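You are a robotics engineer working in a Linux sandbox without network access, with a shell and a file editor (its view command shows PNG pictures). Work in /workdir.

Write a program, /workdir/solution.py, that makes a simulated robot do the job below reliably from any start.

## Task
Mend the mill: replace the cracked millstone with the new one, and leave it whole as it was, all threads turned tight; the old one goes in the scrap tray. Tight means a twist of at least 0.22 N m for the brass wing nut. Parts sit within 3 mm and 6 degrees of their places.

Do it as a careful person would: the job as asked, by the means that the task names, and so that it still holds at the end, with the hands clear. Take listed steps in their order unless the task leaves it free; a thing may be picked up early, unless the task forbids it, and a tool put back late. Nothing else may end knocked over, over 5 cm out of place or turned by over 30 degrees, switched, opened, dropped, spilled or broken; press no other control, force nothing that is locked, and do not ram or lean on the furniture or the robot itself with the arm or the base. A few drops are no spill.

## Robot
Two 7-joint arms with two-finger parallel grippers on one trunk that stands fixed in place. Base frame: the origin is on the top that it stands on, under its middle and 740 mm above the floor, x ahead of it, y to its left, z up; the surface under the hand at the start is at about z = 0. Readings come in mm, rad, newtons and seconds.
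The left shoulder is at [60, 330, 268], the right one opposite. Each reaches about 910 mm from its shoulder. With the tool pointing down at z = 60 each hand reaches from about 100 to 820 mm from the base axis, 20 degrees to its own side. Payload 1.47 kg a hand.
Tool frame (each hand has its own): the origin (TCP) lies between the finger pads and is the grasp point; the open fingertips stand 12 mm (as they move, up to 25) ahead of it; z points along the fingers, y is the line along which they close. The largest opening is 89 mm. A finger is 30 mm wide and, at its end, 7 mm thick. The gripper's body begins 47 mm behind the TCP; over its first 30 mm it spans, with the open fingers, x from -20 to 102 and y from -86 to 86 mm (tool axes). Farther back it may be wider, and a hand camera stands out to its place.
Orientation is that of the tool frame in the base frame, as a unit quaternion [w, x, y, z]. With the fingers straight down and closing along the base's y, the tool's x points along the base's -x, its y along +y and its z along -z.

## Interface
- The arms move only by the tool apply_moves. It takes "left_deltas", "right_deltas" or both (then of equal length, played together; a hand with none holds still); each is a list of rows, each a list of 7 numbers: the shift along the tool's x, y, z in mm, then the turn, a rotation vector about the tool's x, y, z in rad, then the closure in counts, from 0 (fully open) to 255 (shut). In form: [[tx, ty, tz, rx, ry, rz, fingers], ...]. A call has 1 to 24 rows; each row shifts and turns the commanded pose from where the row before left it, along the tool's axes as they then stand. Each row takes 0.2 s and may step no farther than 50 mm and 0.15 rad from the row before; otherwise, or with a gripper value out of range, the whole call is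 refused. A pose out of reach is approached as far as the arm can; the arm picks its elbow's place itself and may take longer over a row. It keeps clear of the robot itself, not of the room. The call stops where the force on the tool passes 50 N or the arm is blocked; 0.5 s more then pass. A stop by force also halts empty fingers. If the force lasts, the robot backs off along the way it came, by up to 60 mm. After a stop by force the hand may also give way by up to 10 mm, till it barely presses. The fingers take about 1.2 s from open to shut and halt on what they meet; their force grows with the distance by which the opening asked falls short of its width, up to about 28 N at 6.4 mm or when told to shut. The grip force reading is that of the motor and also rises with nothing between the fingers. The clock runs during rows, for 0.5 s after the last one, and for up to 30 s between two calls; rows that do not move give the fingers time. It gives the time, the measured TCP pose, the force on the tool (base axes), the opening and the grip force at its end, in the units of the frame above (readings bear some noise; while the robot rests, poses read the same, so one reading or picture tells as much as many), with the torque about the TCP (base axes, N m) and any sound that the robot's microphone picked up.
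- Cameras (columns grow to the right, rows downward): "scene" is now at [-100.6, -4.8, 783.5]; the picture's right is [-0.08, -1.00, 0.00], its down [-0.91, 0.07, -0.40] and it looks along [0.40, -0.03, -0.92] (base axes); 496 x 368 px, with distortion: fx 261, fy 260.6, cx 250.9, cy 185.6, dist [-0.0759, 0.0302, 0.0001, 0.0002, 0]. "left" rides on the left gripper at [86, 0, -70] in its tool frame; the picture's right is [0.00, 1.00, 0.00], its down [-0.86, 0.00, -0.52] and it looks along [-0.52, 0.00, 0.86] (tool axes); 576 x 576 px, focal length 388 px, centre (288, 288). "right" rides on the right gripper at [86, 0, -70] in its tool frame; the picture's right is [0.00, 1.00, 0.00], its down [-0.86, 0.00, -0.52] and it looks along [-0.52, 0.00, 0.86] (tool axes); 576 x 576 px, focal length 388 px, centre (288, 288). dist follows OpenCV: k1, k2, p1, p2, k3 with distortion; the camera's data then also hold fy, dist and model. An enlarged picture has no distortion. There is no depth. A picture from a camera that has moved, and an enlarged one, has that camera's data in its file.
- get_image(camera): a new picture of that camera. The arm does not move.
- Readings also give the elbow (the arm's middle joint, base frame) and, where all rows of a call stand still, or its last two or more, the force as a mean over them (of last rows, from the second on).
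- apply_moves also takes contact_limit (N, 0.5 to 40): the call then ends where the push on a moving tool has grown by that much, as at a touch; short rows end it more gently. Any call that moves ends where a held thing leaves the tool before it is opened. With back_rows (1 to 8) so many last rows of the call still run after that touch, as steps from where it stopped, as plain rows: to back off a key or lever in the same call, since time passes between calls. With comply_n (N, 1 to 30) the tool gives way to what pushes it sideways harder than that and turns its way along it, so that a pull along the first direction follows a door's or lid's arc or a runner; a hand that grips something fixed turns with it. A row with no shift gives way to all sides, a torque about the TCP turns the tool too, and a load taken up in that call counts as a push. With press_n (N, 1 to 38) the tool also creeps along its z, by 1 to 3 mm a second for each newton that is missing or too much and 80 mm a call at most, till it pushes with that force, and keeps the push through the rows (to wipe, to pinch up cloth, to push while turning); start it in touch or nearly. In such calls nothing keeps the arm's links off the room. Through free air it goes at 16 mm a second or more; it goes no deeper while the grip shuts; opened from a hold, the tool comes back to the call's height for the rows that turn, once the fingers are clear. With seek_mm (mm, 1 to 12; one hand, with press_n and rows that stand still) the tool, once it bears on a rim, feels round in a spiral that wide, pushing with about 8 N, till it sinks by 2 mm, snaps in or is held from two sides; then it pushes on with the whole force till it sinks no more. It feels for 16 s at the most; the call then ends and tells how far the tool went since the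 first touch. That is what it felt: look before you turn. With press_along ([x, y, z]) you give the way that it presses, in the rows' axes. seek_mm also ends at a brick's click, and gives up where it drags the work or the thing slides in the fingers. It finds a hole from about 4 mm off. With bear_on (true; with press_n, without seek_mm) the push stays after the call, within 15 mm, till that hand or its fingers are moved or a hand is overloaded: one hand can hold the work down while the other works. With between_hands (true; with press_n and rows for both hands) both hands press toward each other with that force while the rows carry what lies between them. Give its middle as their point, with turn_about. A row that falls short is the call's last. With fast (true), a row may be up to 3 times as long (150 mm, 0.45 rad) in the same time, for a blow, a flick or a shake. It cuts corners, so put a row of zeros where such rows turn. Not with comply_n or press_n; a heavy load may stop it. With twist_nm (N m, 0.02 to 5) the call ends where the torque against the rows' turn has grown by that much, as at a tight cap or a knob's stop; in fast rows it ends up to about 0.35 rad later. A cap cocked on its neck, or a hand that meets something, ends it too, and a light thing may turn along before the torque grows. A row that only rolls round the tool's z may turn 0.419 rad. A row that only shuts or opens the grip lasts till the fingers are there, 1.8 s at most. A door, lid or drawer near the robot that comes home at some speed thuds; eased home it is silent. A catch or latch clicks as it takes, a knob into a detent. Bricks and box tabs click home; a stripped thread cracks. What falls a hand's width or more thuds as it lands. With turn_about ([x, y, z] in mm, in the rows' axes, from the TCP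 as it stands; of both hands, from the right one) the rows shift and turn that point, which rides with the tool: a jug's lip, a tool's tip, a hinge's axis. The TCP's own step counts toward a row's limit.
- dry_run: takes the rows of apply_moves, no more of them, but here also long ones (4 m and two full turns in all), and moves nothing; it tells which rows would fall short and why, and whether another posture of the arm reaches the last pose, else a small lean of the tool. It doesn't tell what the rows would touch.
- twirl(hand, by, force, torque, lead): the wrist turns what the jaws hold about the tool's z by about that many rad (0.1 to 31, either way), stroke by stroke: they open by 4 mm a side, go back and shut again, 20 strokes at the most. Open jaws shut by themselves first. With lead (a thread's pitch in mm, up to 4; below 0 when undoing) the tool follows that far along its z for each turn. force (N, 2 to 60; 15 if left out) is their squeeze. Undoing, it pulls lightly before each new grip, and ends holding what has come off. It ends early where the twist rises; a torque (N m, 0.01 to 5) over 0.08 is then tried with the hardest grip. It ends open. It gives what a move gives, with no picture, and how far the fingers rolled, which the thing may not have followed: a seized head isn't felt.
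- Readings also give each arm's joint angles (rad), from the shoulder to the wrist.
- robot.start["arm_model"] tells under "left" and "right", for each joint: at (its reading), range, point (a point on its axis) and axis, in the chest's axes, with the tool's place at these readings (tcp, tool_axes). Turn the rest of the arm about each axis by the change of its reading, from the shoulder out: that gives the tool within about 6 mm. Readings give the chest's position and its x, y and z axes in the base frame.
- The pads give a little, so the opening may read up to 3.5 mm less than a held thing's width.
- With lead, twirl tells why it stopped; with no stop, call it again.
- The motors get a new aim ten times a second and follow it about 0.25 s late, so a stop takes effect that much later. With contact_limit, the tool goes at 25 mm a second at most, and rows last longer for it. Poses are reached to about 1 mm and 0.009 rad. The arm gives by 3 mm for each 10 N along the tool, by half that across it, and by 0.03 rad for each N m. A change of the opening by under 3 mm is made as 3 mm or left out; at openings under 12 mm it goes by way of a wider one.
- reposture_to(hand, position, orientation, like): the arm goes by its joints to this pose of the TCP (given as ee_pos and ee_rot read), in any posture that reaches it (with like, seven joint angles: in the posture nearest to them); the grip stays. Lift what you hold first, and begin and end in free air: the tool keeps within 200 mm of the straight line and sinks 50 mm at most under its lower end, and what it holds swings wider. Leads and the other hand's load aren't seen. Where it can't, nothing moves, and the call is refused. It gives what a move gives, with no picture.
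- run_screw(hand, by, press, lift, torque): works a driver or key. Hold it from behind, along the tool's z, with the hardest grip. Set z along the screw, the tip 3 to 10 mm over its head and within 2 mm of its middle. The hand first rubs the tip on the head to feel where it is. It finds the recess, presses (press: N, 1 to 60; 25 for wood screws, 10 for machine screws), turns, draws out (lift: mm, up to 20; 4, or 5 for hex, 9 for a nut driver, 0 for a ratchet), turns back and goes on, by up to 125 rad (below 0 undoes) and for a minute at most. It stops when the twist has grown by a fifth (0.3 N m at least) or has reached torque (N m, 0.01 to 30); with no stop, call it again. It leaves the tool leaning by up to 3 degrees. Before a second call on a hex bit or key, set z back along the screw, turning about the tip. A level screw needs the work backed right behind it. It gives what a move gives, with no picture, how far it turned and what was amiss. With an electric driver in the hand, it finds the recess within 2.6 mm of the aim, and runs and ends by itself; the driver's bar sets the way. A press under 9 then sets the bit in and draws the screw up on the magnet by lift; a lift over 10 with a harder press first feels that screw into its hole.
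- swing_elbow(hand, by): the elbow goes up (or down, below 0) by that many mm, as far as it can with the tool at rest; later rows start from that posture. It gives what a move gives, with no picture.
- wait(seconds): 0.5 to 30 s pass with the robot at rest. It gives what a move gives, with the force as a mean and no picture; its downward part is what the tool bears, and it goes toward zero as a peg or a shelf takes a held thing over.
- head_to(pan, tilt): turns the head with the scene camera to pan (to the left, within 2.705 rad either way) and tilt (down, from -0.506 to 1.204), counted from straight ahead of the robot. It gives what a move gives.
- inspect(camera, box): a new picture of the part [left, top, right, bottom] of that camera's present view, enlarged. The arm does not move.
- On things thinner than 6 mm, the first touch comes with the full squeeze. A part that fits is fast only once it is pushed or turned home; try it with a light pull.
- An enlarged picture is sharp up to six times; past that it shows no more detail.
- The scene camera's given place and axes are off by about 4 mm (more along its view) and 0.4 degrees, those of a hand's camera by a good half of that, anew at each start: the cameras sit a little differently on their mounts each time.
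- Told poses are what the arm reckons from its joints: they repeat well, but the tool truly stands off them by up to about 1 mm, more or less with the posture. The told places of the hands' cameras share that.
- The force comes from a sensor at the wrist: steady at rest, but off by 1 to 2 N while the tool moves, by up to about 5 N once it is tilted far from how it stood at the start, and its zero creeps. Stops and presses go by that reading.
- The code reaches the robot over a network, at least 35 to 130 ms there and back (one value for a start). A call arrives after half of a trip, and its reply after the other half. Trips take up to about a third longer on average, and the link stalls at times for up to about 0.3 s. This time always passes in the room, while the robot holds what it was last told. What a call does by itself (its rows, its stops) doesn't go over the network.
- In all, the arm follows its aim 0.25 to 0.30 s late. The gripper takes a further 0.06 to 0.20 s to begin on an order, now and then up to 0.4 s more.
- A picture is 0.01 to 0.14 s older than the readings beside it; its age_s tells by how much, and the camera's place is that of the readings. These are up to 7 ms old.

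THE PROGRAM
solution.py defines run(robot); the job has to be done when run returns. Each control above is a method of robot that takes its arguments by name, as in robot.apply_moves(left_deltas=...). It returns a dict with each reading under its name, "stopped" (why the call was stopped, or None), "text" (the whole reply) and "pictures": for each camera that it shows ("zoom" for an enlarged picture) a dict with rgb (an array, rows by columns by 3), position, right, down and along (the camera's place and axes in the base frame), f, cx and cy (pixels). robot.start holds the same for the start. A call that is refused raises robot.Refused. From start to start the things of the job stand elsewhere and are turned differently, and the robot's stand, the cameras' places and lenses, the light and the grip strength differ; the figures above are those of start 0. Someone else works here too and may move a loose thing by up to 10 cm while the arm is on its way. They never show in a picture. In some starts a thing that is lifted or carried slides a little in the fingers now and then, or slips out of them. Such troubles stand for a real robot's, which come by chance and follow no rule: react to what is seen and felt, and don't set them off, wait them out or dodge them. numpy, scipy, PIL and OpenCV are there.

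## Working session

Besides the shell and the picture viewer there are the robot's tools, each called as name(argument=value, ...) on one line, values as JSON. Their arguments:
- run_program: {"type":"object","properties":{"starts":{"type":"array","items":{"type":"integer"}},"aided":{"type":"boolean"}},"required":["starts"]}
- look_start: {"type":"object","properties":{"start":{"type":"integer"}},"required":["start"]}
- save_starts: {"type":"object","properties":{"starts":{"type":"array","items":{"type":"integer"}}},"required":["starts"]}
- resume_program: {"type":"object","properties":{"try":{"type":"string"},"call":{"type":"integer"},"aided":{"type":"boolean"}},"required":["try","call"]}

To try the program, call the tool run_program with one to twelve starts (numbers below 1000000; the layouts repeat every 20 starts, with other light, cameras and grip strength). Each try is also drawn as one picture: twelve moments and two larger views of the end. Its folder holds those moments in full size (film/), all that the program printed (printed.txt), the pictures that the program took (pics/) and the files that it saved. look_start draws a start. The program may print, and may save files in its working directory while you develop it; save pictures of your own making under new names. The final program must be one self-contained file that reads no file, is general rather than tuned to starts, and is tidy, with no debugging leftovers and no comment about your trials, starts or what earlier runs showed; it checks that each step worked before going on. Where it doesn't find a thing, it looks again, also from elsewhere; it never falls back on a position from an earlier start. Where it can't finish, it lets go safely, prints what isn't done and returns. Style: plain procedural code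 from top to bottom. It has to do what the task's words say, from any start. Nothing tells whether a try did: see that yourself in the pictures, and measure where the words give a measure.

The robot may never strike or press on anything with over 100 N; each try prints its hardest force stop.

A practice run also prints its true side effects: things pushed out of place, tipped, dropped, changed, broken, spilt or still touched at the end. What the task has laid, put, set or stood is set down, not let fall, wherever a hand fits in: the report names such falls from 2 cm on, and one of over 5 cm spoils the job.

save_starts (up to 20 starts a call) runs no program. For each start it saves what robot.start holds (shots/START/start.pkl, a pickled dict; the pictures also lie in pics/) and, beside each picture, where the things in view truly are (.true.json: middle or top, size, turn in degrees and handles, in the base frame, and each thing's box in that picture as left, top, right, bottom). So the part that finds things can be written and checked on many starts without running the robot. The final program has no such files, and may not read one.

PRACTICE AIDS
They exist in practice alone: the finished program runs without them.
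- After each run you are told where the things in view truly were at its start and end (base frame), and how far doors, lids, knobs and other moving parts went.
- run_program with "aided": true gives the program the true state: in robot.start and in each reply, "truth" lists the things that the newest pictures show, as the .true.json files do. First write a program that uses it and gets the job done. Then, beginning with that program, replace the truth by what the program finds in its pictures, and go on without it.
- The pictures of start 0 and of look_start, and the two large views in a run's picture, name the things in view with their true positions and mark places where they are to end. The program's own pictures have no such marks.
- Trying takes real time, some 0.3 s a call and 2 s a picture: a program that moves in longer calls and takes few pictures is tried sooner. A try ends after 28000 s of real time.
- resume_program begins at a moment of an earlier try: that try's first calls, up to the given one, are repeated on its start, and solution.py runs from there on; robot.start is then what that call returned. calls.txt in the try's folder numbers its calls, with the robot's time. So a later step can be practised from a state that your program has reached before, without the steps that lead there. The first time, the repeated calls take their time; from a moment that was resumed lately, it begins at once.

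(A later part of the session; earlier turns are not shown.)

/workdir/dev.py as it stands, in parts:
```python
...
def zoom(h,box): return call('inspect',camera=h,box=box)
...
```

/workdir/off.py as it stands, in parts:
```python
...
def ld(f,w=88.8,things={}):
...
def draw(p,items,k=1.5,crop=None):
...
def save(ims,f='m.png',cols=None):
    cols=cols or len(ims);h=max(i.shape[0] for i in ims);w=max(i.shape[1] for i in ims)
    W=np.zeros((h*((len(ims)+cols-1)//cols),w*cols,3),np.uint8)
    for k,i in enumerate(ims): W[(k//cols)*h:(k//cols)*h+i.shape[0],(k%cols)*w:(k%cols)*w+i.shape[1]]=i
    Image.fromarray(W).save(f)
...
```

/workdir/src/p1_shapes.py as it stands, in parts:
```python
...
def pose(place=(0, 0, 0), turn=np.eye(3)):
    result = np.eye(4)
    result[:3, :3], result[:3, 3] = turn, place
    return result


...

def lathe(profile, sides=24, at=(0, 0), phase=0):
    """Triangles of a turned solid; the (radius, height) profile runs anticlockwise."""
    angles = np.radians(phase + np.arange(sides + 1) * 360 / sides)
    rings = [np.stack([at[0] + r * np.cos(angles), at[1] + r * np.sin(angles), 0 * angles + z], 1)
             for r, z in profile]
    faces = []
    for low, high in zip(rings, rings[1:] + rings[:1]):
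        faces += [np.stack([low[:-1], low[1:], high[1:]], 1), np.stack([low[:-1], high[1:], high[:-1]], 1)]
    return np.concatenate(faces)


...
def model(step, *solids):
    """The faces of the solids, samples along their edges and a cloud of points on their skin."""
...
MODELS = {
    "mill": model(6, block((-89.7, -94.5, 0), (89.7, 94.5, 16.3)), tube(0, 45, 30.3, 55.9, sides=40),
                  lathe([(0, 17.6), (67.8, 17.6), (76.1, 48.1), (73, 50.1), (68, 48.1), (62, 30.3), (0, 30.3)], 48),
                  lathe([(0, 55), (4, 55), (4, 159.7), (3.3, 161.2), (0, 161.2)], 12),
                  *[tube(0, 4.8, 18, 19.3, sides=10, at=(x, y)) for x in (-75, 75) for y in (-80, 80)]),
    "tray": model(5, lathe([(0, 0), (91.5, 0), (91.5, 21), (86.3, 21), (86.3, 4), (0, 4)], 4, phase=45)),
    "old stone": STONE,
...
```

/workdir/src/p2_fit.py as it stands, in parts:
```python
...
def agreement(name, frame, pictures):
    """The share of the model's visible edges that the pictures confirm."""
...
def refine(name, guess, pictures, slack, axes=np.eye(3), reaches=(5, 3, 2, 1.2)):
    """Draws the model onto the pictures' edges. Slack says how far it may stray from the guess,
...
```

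View /workdir/runs/017_start2/film.png

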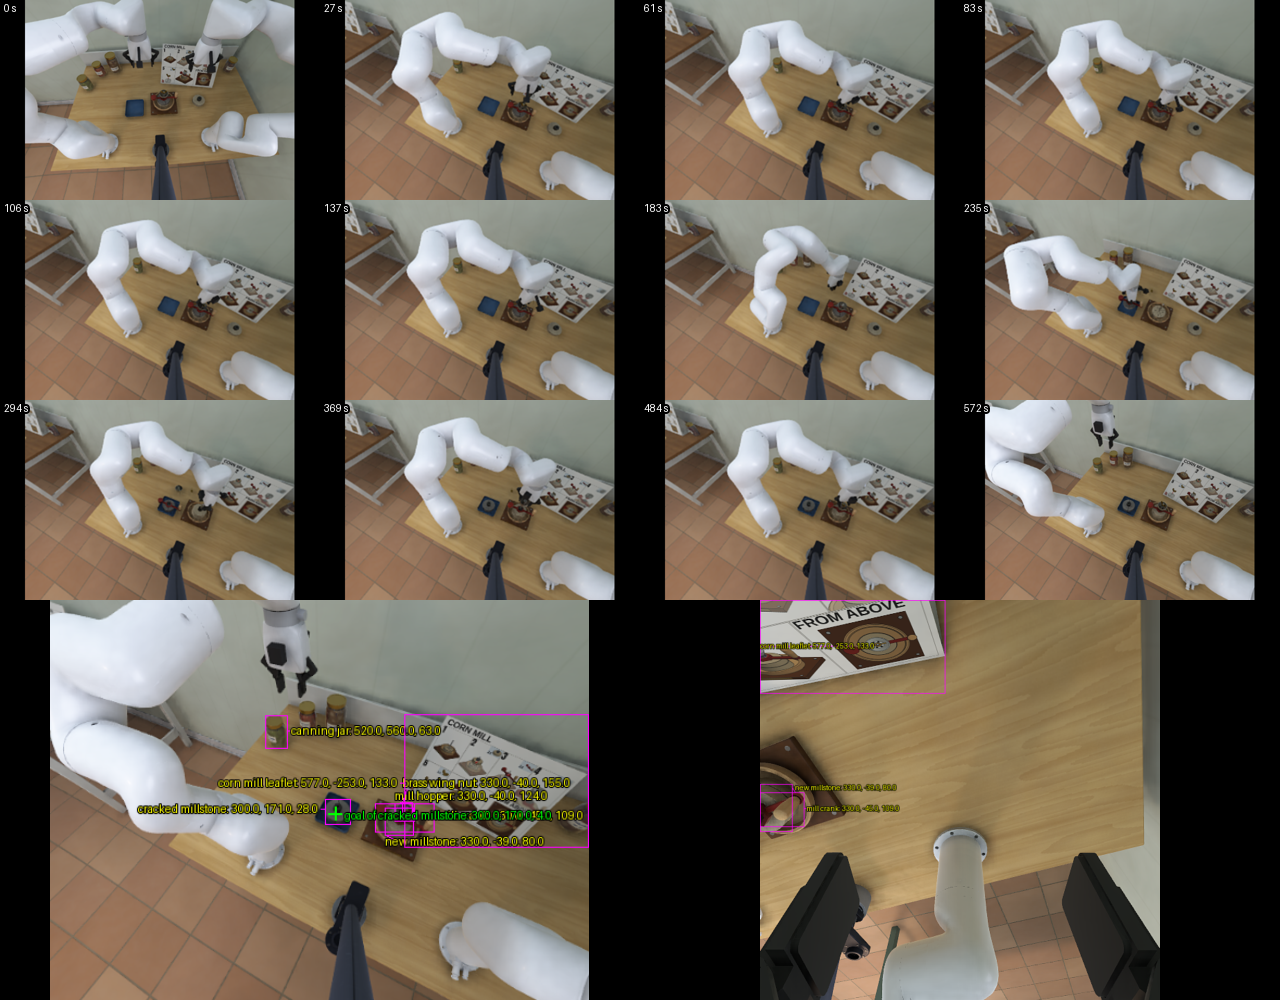

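```bash
cd /workdir && tail -22 runs/017_start2/log.txt | cut -c1-150; echo; awk '/LETGO old stone/{f=1} /LETGO crank/{f=0} f' runs/017_start0/log.txt | grep -v "text: inspect" | cut -c1-150 | uniq; tail -22 runs/017_start0/log.txt | cut -c1-150; grep -h "conv tray" runs/017*/log.txt | cut -c1-130; ls runs/017_start0/pics | grep png | tr '\n' ' '
```

```text
  539 #328    roll (np.float64(-180.3134156949796), np.float64(-0.40032635700671904)) True tool (329.5 -40.7 170.1) yaw 53.7 wr -71 w 16.3 F [-0.9, -0
  540 #329    roll (-3,) False tool (329.7 -40.4 170.1) yaw 51.2 wr -74 w 16.3 F [-1.2, -0.4, -0.1] Tz 0.01
  542 #331    roll (-3,) False tool (329.4 -40.6 170.1) yaw 48.2 wr -77 w 16.0 F [0.0, -0.6, 0.0] Tz -0.03
  544 #333    roll (-3,) False tool (329.7 -40.4 170.1) yaw 45.4 wr -80 w 16.0 F [-0.8, -0.7, 0.0] Tz 0.13
  546 #335    roll (-3,) False tool (329.8 -40.3 170.1) yaw 43.2 wr -82 w 16.3 F [-0.5, -1.6, 0.3] Tz 0.51
  548 #337    roll (-3,) False tool (329.9 -40.3 170.1) yaw 40.2 wr -85 w 16.3 F [-0.2, -1.9, -0.1] Tz 0.57
  550 #339    roll (-3,) False tool (329.8 -40.2 170.1) yaw 37.4 wr -88 w 16.3 F [-0.3, -1.2, 0.2] Tz 0.64
  552 #341    roll (-3,) False tool (329.9 -40.2 170.1) yaw 34.7 wr -91 w 16.7 F [-0.6, -2.0, -0.1] Tz 0.65
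  556 #344    at [-0.2  0.2  0. ] tool (329.7 -40.0 240.0) yaw 33.5 wr -94 w 51.3 F [-0.7, -0.7, -0.9] Tz 0.01
  556 #345    conv nut 1 (330.4 -40.7 144.0) yaw -32.9 tilt 0.2 a 0.68 k 0.46 True err [ 0.3 -0.7  0.5] true yaw -33 tilt 0
  558 #347    at [-0.3 -0.3 -0.1] tool (329.9 -41.0 249.9) yaw 36.0 wr -91 w 51.3 F [-0.3, -0.8, 0.3] Tz 0.00
  564 #350    at [ 0.1  0.1 -0.2] tool (330.3 -40.6 249.8) yaw -174.0 wr 58 w 51.3 F [-0.4, -0.7, -0.1] Tz 0.00
  564 #351    conv crank 2 (329.9 -39.8 79.9) yaw 0.9 tilt 0.3 a 0.54 k 0.36 True err [ 0.1 -0.1 -0.1] true yaw 1 tilt 0
  564 #351    conv hopper 2 (330.2 -41.0 103.5) yaw -0.1 tilt 0.2 a 0.74 k 0.69 True err [ 0.3 -1.  -0.5] true yaw 1 tilt 0
  564 #351    conv nut 2 (330.2 -40.4 143.4) yaw -32.8 tilt 0.3 a 0.67 k 0.48 True err [ 0.2 -0.5 -0.1] true yaw -33 tilt 0
  564 #351    conv new stone 2 (328.6 -40.3 54.9) yaw 0.0 tilt 2.1 a 0.66 k 0.85 True err [-0.6 -1.2 -1.1] true yaw 60 tilt 0
  568 #353    at [-1.  -0.5  0. ] tool (299.9 168.3 200.0) yaw -213.6 wr -5 w 51.3 F [-0.2, -1.1, -0.5] Tz 0.01
  568 #354    conv tray 1 (300.9 168.4 0.0) yaw 0.5 tilt 0.0 a 0.41 k 0.70 True err [ 0.9 -1.6 -0. ] true yaw 0 tilt 0
  568 #354    conv tray 1 (300.9 168.4 0.0) yaw 0.5 tilt 0.0 a 0.41 k 0.70 True err [ 0.9 -1.6 -0. ] true yaw 0 tilt 0
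  568 #354    conv old stone 1 (301.0 170.2 6.7) yaw -2.5 tilt 0.0 a 0.55 k 0.97 True err [ 1.  -0.8  2.7] true yaw -1 tilt 0
  568 #354    conv old stone 1 (301.0 170.2 6.7) yaw -2.5 tilt 0.0 a 0.55 k 0.97 True err [ 1.  -0.8  2.7] true yaw -1 tilt 0
  572 #356    at [ 0.5  0.7 -0.4] tool (380.5 360.0 419.6) yaw -175.1 wr 3 w 51.3 F [-0.3, -0.4, -1.0] Tz 0.00

  251 #150 LETGO old stone
  259 #160    at [ 1.9 -0.7 -1.2] tool (132.9 -198.3 137.8) yaw -150.7 wr 97 w 55.6 F [0.6, 0.0, 0.1] Tz -0.02
  259 #161    conv new stone 1 (129.6 -192.6 0.0) yaw 29.4 tilt 0.0 a 0.69 k 0.46 True err [-0.4  1.4  0. ] true yaw 269 tilt 0
  261 #162    at [-0.7  0.4 -0.1] tool (145.3 -183.0 98.6) yaw -150.7 wr 94 w 55.6 F [0.6, -0.4, -0.1] Tz -0.03
  263 #163    feel [ 132.6 -191.    56.4] 7  tool (131.9 -191.1 55.5) yaw -150.7 wr 96 w 55.6 F [0.2, -0.4, 0.5] Tz -0.02
  263 #164    conv new stone 1 (129.3 -192.7 0.0) yaw 29.2 tilt 0.0 a 0.70 k 0.23 True err [-0.7  1.3 -0. ] true yaw 269 tilt 0
  264 #165    feel [ 132.3 -191.    56.4] 7  tool (132.7 -191.9 56.7) yaw -150.7 wr 96 w 55.6 F [0.5, -0.1, 0.4] Tz -0.01
  266 #166    closed new stone tool (132.7 -191.6 56.8) yaw -150.8 wr 95 w 28.1 F [-0.1, -0.9, 0.3] Tz -0.03
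  268 #167    at [0.3 0.8 0.1] tool (133.0 -190.8 86.9) yaw -150.6 wr 96 w 28.1 F [0.4, 0.0, -4.4] Tz -0.01
  268 #167 TAKEN new stone left
  278 #172    at [-0.2  2.9 -3. ] tool (280.2 60.6 203.6) yaw -240.2 wr -9 w 28.1 F [0.2, -3.5, -6.0] Tz 0.04
  278 #173    mill (279.7 60.4 0.0) yaw -0.2 tilt 0.0
  278 #173    conv new stone 1 (280.0 60.8 149.9) yaw -61.8 tilt 5.7 a 0.70 k 0.89 True err [ 0.1  0.9 -0.2] true yaw 180 tilt 5
  278 #173    load new stone [18.8  0.2 50.3] 26.4 1.7
  279 #174    at [-0.1  0.3  0.3] tool (282.1 55.8 223.7) yaw -238.8 wr -4 w 28.1 F [0.4, 0.1, -4.3] Tz 0.04
  280 #175    at [-0.   0.6  0.2] tool (282.2 56.1 219.6) yaw -238.8 wr -5 w 28.1 F [0.5, 0.1, -4.1] Tz 0.04
  281 #176    at [-0.3 -0.4 -0.1] tool (281.9 55.1 216.8) yaw -238.8 wr -5 w 28.1 F [0.3, 0.1, -4.0] Tz 0.03
  283 #177    feel [282.2  55.5 207.4] 4  tool (282.3 56.3 207.1) yaw -238.8 wr -4 w 28.1 F [0.6, 0.1, -3.8] Tz 0.05
  287 #178    feel [282.3  56.3 116.5] 12  tool (281.5 56.1 115.9) yaw -238.8 wr 0 w 28.1 F [0.3, 0.3, -4.0] Tz 0.04
  290 #180    at [0.8 0.4 0.9] tool (282.4 56.3 187.0) yaw -238.6 wr -3 w 55.6 F [0.3, 0.4, 0.2] Tz 0.03
  290 #181    conv new stone 1 (279.5 59.7 56.2) yaw -58.6 tilt 0.4 a 0.70 k 0.84 True err [-0.5 -0.1  0.2] true yaw 182 tilt 0
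  290 #181 LETGO new stone
  294 #183    at [-0.9 -0.5 -0.8] tool (252.7 270.5 134.2) yaw -241.0 wr -44 w 61.6 F [0.5, -0.3, 0.2] Tz 0.01
  294 #184    conv crank 1 (253.5 270.9 30.2) yaw -0.8 tilt 0.0 a 0.62 k 0.57 True err [-0.5  0.6  2.2] true yaw 0 tilt 0
  296 #185    at [0.2 0.3 0.1] tool (253.7 271.2 101.8) yaw -240.7 wr -43 w 61.6 F [0.5, 0.0, 0.2] Tz 0.00
  298 #186    feel [253.5 270.9  56.7] 7  tool (254.7 271.3 57.0) yaw -240.6 wr -53 w 61.6 F [0.7, -0.3, -0.1] Tz 0.01
  298 #187    conv crank 1 (253.9 270.9 30.2) yaw -1.0 tilt 0.0 a 0.53 k 0.45 True err [-0.2  0.6  2.2] true yaw 0 tilt 0
  300 #188    feel [253.9 270.9  56.7] 7  tool (253.4 270.6 56.7) yaw -241.1 wr -58 w 61.6 F [0.6, -0.4, 0.3] Tz 0.00
  301 #189    closed crank tool (253.3 270.7 56.7) yaw -240.9 wr -58 w 42.0 F [0.0, -0.7, 0.3] Tz -0.01
  303 #190    at [-0.6  0.  -0.2] tool (252.7 270.7 86.5) yaw -240.9 wr -57 w 42.0 F [0.7, -0.3, -2.0] Tz 0.00
  303 #190 TAKEN crank left
  307 #192    at [ 0.3  0.2 -0.5] tool (279.4 60.4 199.2) yaw -240.5 wr -29 w 42.0 F [0.6, 0.0, -1.7] Tz 0.01
  307 #193    mill (278.9 60.9 0.0) yaw -0.2 tilt 0.0
  307 #193    conv crank 1 (278.6 60.3 170.5) yaw -0.6 tilt 0.4 a 0.74 k 0.66 True err [-1.3  1.  -0.5] true yaw 0 tilt 1
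  307 #193    load crank [-0.4  0.6 28.7] 0.4 -59.9
  309 #194    at [-0.2  0.2  0.5] tool (279.1 60.8 141.2) yaw -238.6 wr -26 w 42.0 F [0.9, -0.3, -1.5] Tz 0.01
  310 #195    at [ 0.2 -0.2 -0.2] tool (279.5 60.4 136.5) yaw -238.4 wr -26 w 42.0 F [0.8, -0.1, -1.7] Tz 0.01
  311 #196    at [ 0.3 -0.1 -0.5] tool (279.6 60.5 133.7) yaw -238.6 wr -26 w 42.0 F [0.7, 0.0, -2.1] Tz 0.01
  313 #197    feel [279.3  60.6 124.7] 4  tool (279.0 60.6 124.6) yaw -238.6 wr -25 w 42.0 F [0.6, 0.1, -1.5] Tz 0.01
  314 #198    feel [279.   60.6 116.5] 12  tool (278.9 61.1 117.5) yaw -238.6 wr -25 w 42.0 F [0.9, 0.0, -1.9] Tz 0.01
  317 #200    at [0.4 0.1 0.2] tool (279.4 61.0 187.5) yaw -238.6 wr -27 w 61.6 F [0.4, -0.1, 0.1] Tz 0.01
  317 #201    conv crank 1 (278.8 60.7 81.6) yaw 1.1 tilt 0.4 a 0.61 k 0.56 True err [-0.2  1.5  1.6] true yaw 1 tilt 0
  516 #315    at [ 0.1  0.6 -0.2] tool (279.3 61.7 170.6) yaw -115.4 wr 86 w 52.0 F [0.7, 0.0, 0.0] Tz 0.00
  518 #316    closed nut tool (280.3 61.3 171.0) yaw -115.2 wr 87 w 16.1 F [3.6, -1.2, 0.0] Tz 0.06
  518 #317       STOP stopped in row 3 (left hand): the torque grew by the amount asked; the commanded pose is now the measured one
  519 #317    roll (np.float64(-181.40203550572812), np.float64(-0.05968846164819297)) True tool (280.1 60.6 170.8) yaw -132.7 wr 72 w 16.3 F [-0.2, -
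  519 #318    roll (-3,) False tool (280.4 60.9 170.8) yaw -135.3 wr 70 w 16.3 F [-1.4, -2.5, 0.1] Tz -0.04
  521 #320    roll (-3,) False tool (280.9 61.0 170.8) yaw -138.6 wr 67 w 16.1 F [1.1, -0.5, 0.2] Tz -0.05
  523 #322    roll (-3,) False tool (280.7 60.8 170.8) yaw -141.1 wr 65 w 16.1 F [-0.6, -0.3, 0.5] Tz 0.19
  525 #324    roll (-3,) False tool (280.5 60.8 170.9) yaw -143.2 wr 63 w 16.3 F [-0.6, -0.5, 0.0] Tz 0.70
  529 #327    at [-0.5 -0.3  0.4] tool (280.0 60.5 241.2) yaw -144.4 wr 62 w 52.4 F [0.5, 0.1, -0.1] Tz 0.00
  529 #328    conv nut 1 (279.1 61.0 144.1) yaw 148.5 tilt 0.3 a 0.67 k 0.39 True err [-0.9  1.   0.6] true yaw 149 tilt 0
  536 #331    at [ 0.9 -0.3 -0.8] tool (280.1 60.8 249.2) yaw 39.4 wr -97 w 52.4 F [0.6, 0.1, 0.2] Tz 0.00
  541 #334    at [ 0.7 -0.4 -0.9] tool (279.9 60.7 249.1) yaw -170.8 wr 40 w 52.4 F [0.4, 0.1, -0.1] Tz 0.00
  541 #335    conv crank 2 (279.1 61.3 80.0) yaw 0.3 tilt 0.3 a 0.52 k 0.35 True err [-0.8  1.   0. ] true yaw 1 tilt 0
  541 #335    conv hopper 2 (279.3 60.7 104.0) yaw -0.9 tilt 0.3 a 0.73 k 0.74 True err [-0.7  0.8  0. ] true yaw -2 tilt 0
  541 #335    conv nut 2 (279.0 61.2 143.8) yaw 148.8 tilt 0.4 a 0.68 k 0.43 True err [-1.   1.2  0.3] true yaw 149 tilt 0
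  541 #335    conv new stone 2 (277.9 60.4 55.3) yaw -58.7 tilt 2.4 a 0.65 k 0.81 True err [-1.3  1.1 -0.8] true yaw 182 tilt 0
  545 #337    at [ 0.9  0.3 -1. ] tool (253.8 270.1 199.0) yaw -197.2 wr -9 w 52.4 F [0.7, 0.1, -0.1] Tz 0.00
  545 #338    conv tray 1 (249.9 268.9 0.0) yaw 0.4 tilt 0.0 a 0.35 k 0.74 True err [-0.1 -1.1  0. ] true yaw 0 tilt 0
  545 #338    conv tray 1 (249.9 268.9 0.0) yaw 0.4 tilt 0.0 a 0.35 k 0.74 True err [-0.1 -1.1  0. ] true yaw 0 tilt 0
  545 #338    conv old stone 1 (252.7 271.3 5.4) yaw 58.0 tilt 0.0 a 0.67 k 0.97 True err [-1.3  1.3  1.4] true yaw -1 tilt 0
  545 #338    conv old stone 1 (252.7 271.3 5.4) yaw 58.0 tilt 0.0 a 0.67 k 0.97 True err [-1.3  1.3  1.4] true yaw -1 tilt 0
  550 #340    at [ 1.5 -0.2 -0.4] tool (381.5 460.9 419.6) yaw -158.2 wr 1 w 52.4 F [0.6, 0.3, -0.2] Tz 0.00
   17 #12    conv tray 1 (248.9 262.0 0.0) yaw 3.8 tilt 0.0 a 0.35 k 0.80 True err [-1.1 -8.   0. ] true yaw 0 tilt 0
  244 #145    conv tray 1 (252.9 269.8 0.0) yaw 89.5 tilt 0.0 a 0.43 k 0.44 True err [ 2.9 -0.2 -0. ] true yaw 0 tilt 0
  244 #145    conv tray 1 (252.9 269.8 0.0) yaw 89.5 tilt 0.0 a 0.43 k 0.44 True err [ 2.9 -0.2 -0. ] true yaw 0 tilt 0
  545 #338    conv tray 1 (249.9 268.9 0.0) yaw 0.4 tilt 0.0 a 0.35 k 0.74 True err [-0.1 -1.1  0. ] true yaw 0 tilt 0
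  545 #338    conv tray 1 (249.9 268.9 0.0) yaw 0.4 tilt 0.0 a 0.35 k 0.74 True err [-0.1 -1.1  0. ] true yaw 0 tilt 0
   18 #12    conv tray 1 (302.1 165.8 0.0) yaw 0.0 tilt 0.0 a 0.45 k 0.90 True err [ 2.1 -4.2 -0. ] true yaw 0 tilt 0
  235 #141    conv tray 1 (300.9 168.8 0.0) yaw -0.3 tilt 0.0 a 0.37 k 0.57 True err [ 0.9 -1.2  0. ] true yaw 0 tilt 0
  235 #141    conv tray 1 (300.9 168.8 0.0) yaw -0.3 tilt 0.0 a 0.37 k 0.57 True err [ 0.9 -1.2  0. ] true yaw 0 tilt 0
  568 #354    conv tray 1 (300.9 168.4 0.0) yaw 0.5 tilt 0.0 a 0.41 k 0.70 True err [ 0.9 -1.6 -0. ] true yaw 0 tilt 0
  568 #354    conv tray 1 (300.9 168.4 0.0) yaw 0.5 tilt 0.0 a 0.41 k 0.70 True err [ 0.9 -1.6 -0. ] true yaw 0 tilt 0
000_left.png 000_right.png 000_scene.png 002_zoom.png 003_zoom.png 013_zoom.png 014_zoom.png 015_zoom.png 018_zoom.png 020_zoom.png 024_left.png 027_left.png 031_left.png 034_left.png 038_left.png 042_left.png 138_left.png 144_left.png 148_left.png 151_left.png 158_left.png 163_left.png 167_left.png 170_left.png 177_left.png 182_left.png 194_left.png 197_left.png 207_left.png 216_left.png 219_left.png 222_left.png 229_left.png 237_left.png 240_left.png 244_left.png 251_left.png 260_left.png 263_left.png 266_left.png 273_left.png 283_left.png 286_left.png 289_left.png 374_left.png 378_left.png 381_left.png 384_left.png 
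```

```bash
cd /workdir && cat > t11.py <<'E'
from off import *
ims=[]
for f,w,T,th in (('runs/017_start0/pics/384_left',52.4,pose([249.5,270.5,0]),{'old stone':pose([253,271,4])}),('runs/017_start0/pics/014_zoom',None,pose([248.9,262,0]),{}),('runs/017_start0/pics/015_zoom',None,pose([248.9,262,0]),{})):
    p=ld(f,w,th)
    ims+=[cv2.resize(p['rgb'],None,fx=1.2,fy=1.2),draw(p,{'tray':T},1.2)]
save(ims[:4],'m.png',2)
E
python t11.py
```

```text
(no output)
```

View /workdir/m.png

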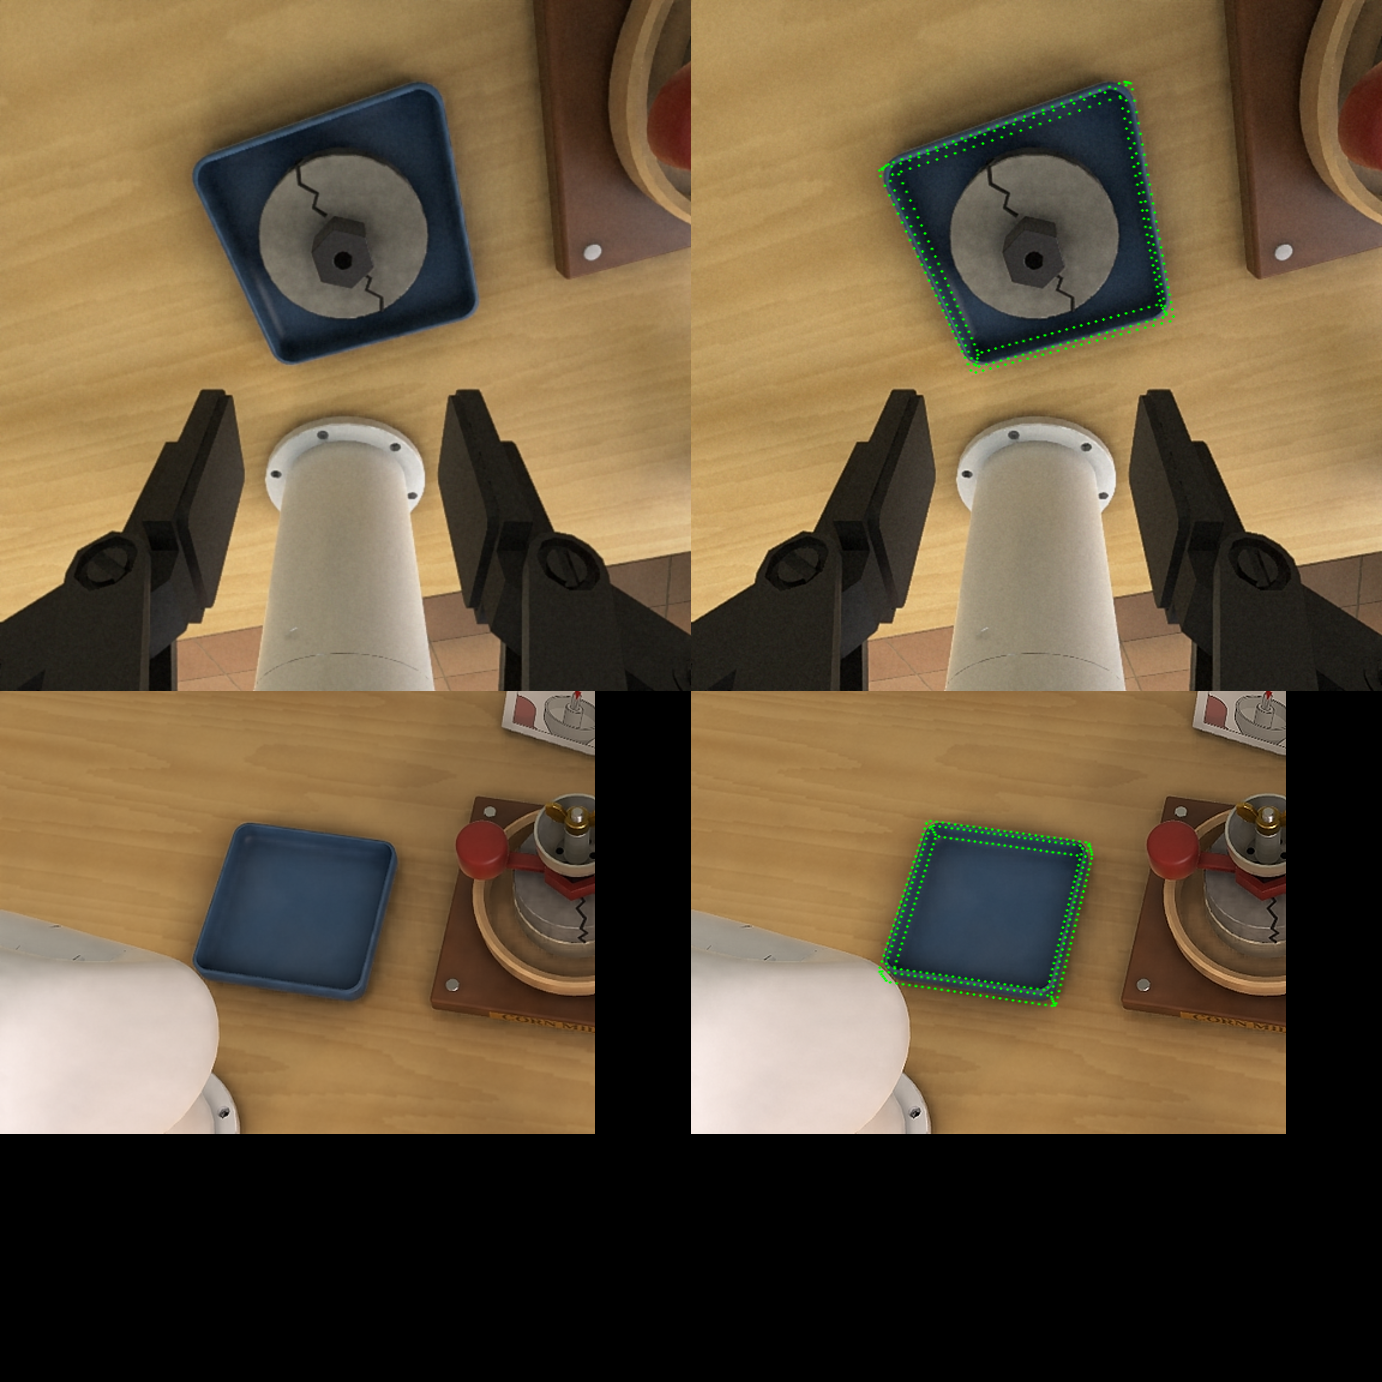

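```bash
cd /workdir && python - <<'E'
def sub(f,a,b):
    s=open(f).read(); assert s.count(a)==1,(f,a,s.count(a)); open(f,'w').write(s.replace(a,b))
sub('src/p1_shapes.py','''def lathe(profile, sides=24, at=(0, 0), phase=0):
    """Triangles of a turned solid; the (radius, height) profile runs anticlockwise."""
    angles = np.radians(phase + np.arange(sides + 1) * 360 / sides)
    rings = [np.stack([at[0] + r * np.cos(angles), at[1] + r * np.sin(angles), 0 * angles + z], 1)
             for r, z in profile]
''','''def lathe(profile, sides=24, at=(0, 0), square=0):
    """Triangles of a turned solid; the (radius, height) profile runs anticlockwise. With square, its
    quarters are drawn that far apart."""
    angles = (np.arange(sides + 1) + 0.5 * (square > 0)) * 2 * np.pi / sides
    circle = np.stack([np.cos(angles), np.sin(angles)], 1)
    rings = [np.c_[at + r * circle + square * np.sign(r * circle), np.full(sides + 1, z)] for r, z in profile]
''')
E
cat > t11.py <<'E'
from off import *
P=[(ld('runs/017_start0/pics/384_left',52.4,{'old stone':pose([253,271,4])}),pose([249.5,270.5,0])),(ld('runs/017_start0/pics/014_zoom',None),pose([248.9,262,0])),(ld('runs/017_start0/pics/015_zoom',None),pose([248.9,262,0]))]
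for nm,prof,sq in (('a',[(0,0),(6,0),(10,4),(10,22),(7.5,22),(7.5,8),(6.8,5.5),(5,3.7),(2.5,3),(0,3)],55),
 ('b',[(0,0),(8,0),(10,4),(10,21),(9.5,21.9),(8.5,22.3),(7.5,21.9),(7,21),(7,8),(6.3,5.5),(4.5,3.7),(2,3),(0,3)],55),
 ('c',[(0,0),(8,0),(10,22),(7.5,22),(6,7),(4.5,4.5),(2,3),(0,3)],55),
 ('d',[(0,0),(7,0),(10,21),(7.5,21),(5,7),(3.5,4.5),(1,3),(0,3)],55),
 ('e',[(0,0),(10,0),(10,21),(7.5,21),(7,7),(5.5,4.5),(3,3),(0,3)],55),
 ('f',[(0,0),(9,0),(12,21),(9,21),(7,7),(5.5,4.5),(3,3),(0,3)],53),
 ):
    MODELS['tray']=model(5,lathe(prof,16,square=sq))
    o=[]
    for p,T in P:
        F=refine('tray',T,[p],[5,5,0,0,0,5]);o.append('%.2f (%.1f %.1f)'%(agreement('tray',F,[p]),*F[:2,3]))
    print(nm,o)
E
sed -i 's/lathe(\[(0, 0), (91.5, 0), (91.5, 21), (86.3, 21), (86.3, 4), (0, 4)\], 4, phase=45)/lathe([(0, 0), (7, 0), (10, 21), (7.5, 21), (5, 7), (3.5, 4.5), (1, 3), (0, 3)], 16, square=55)/' src/p1_shapes.py; python t11.py
```

```text
a ['0.41 (250.5 270.3)', '0.44 (250.1 261.7)', '0.00 (248.9 262.0)']
b ['0.46 (253.1 271.1)', '0.62 (249.5 262.2)', '0.00 (248.9 262.0)']
c ['0.48 (252.5 270.2)', '0.55 (249.1 261.6)', '0.00 (248.9 262.0)']
d ['0.62 (252.3 270.3)', '0.63 (248.8 261.4)', '0.00 (248.9 262.0)']
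e ['0.51 (250.3 270.4)', '0.50 (248.8 261.8)', '0.00 (248.9 262.0)']
f ['0.58 (252.2 270.4)', '0.73 (248.7 261.4)', '0.00 (248.9 262.0)']
```

```bash
cd /workdir && ls runs/017_start2/pics | grep png | tr '\n' ' ' | cut -c1-200; ls runs/017_start2/pics | grep png | tail -2; cat > t11.py <<'E'
from off import *
import itertools
P=[(ld('runs/017_start0/pics/384_left',52.4,{'old stone':pose([253,271,4])}),pose([251,270.5,0])),(ld('runs/017_start0/pics/014_zoom',None),pose([248.9,262,0])),
(ld(sorted(glob.glob('runs/017_start2/pics/*left.png'))[-1],51.3,{'old stone':pose([301,170,4])}),pose([301,168.5,0])),(ld(sorted(glob.glob('runs/017_start2/pics/*zoom.png'))[3],None),pose([302,166,0]))]
res=[]
for half,rc,taper,h,w in itertools.product((64,65,66),(12,),(1.5,3,4.5),(20,22),(2.5,3.5)):
    sq=half-rc;b=rc-taper
    MODELS['tray']=model(5,lathe([(0,0),(b,0),(rc,h),(rc-w,h),(b-2,7),(b-3.5,4.5),(b-6,3),(0,3)],16,square=sq))
    a=[agreement('tray',refine('tray',T,[p],[5,5,0,0,0,5]),[p]) for p,T in P]
    res.append((np.mean(a),half,rc,taper,h,w,np.round(a,2)))
for r in sorted(res,key=lambda r:-r[0])[:6]: print(r)
E
python t11.py
```

```text
000_left.png 000_right.png 000_scene.png 002_zoom.png 003_zoom.png 013_zoom.png 014_zoom.png 015_zoom.png 018_zoom.png 020_zoom.png 025_left.png 029_left.png 032_left.png 036_left.png 041_left.png 044
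396_left.png
400_left.png
(np.float64(0.5903511667472825), 65, 12, 1.5, 20, 2.5, array([0.67, 0.69, 0.51, 0.49]))
(np.float64(0.577884495246952), 65, 12, 3, 22, 2.5, array([0.54, 0.66, 0.51, 0.6 ]))
(np.float64(0.5637281512334016), 65, 12, 4.5, 20, 2.5, array([0.67, 0.6 , 0.51, 0.47]))
(np.float64(0.5614614429188762), 65, 12, 3, 20, 2.5, array([0.67, 0.63, 0.51, 0.43]))
(np.float64(0.553198733367227), 66, 12, 3, 22, 2.5, array([0.5 , 0.61, 0.51, 0.59]))
(np.float64(0.5430217757462522), 66, 12, 1.5, 20, 2.5, array([0.42, 0.62, 0.52, 0.6 ]))
```

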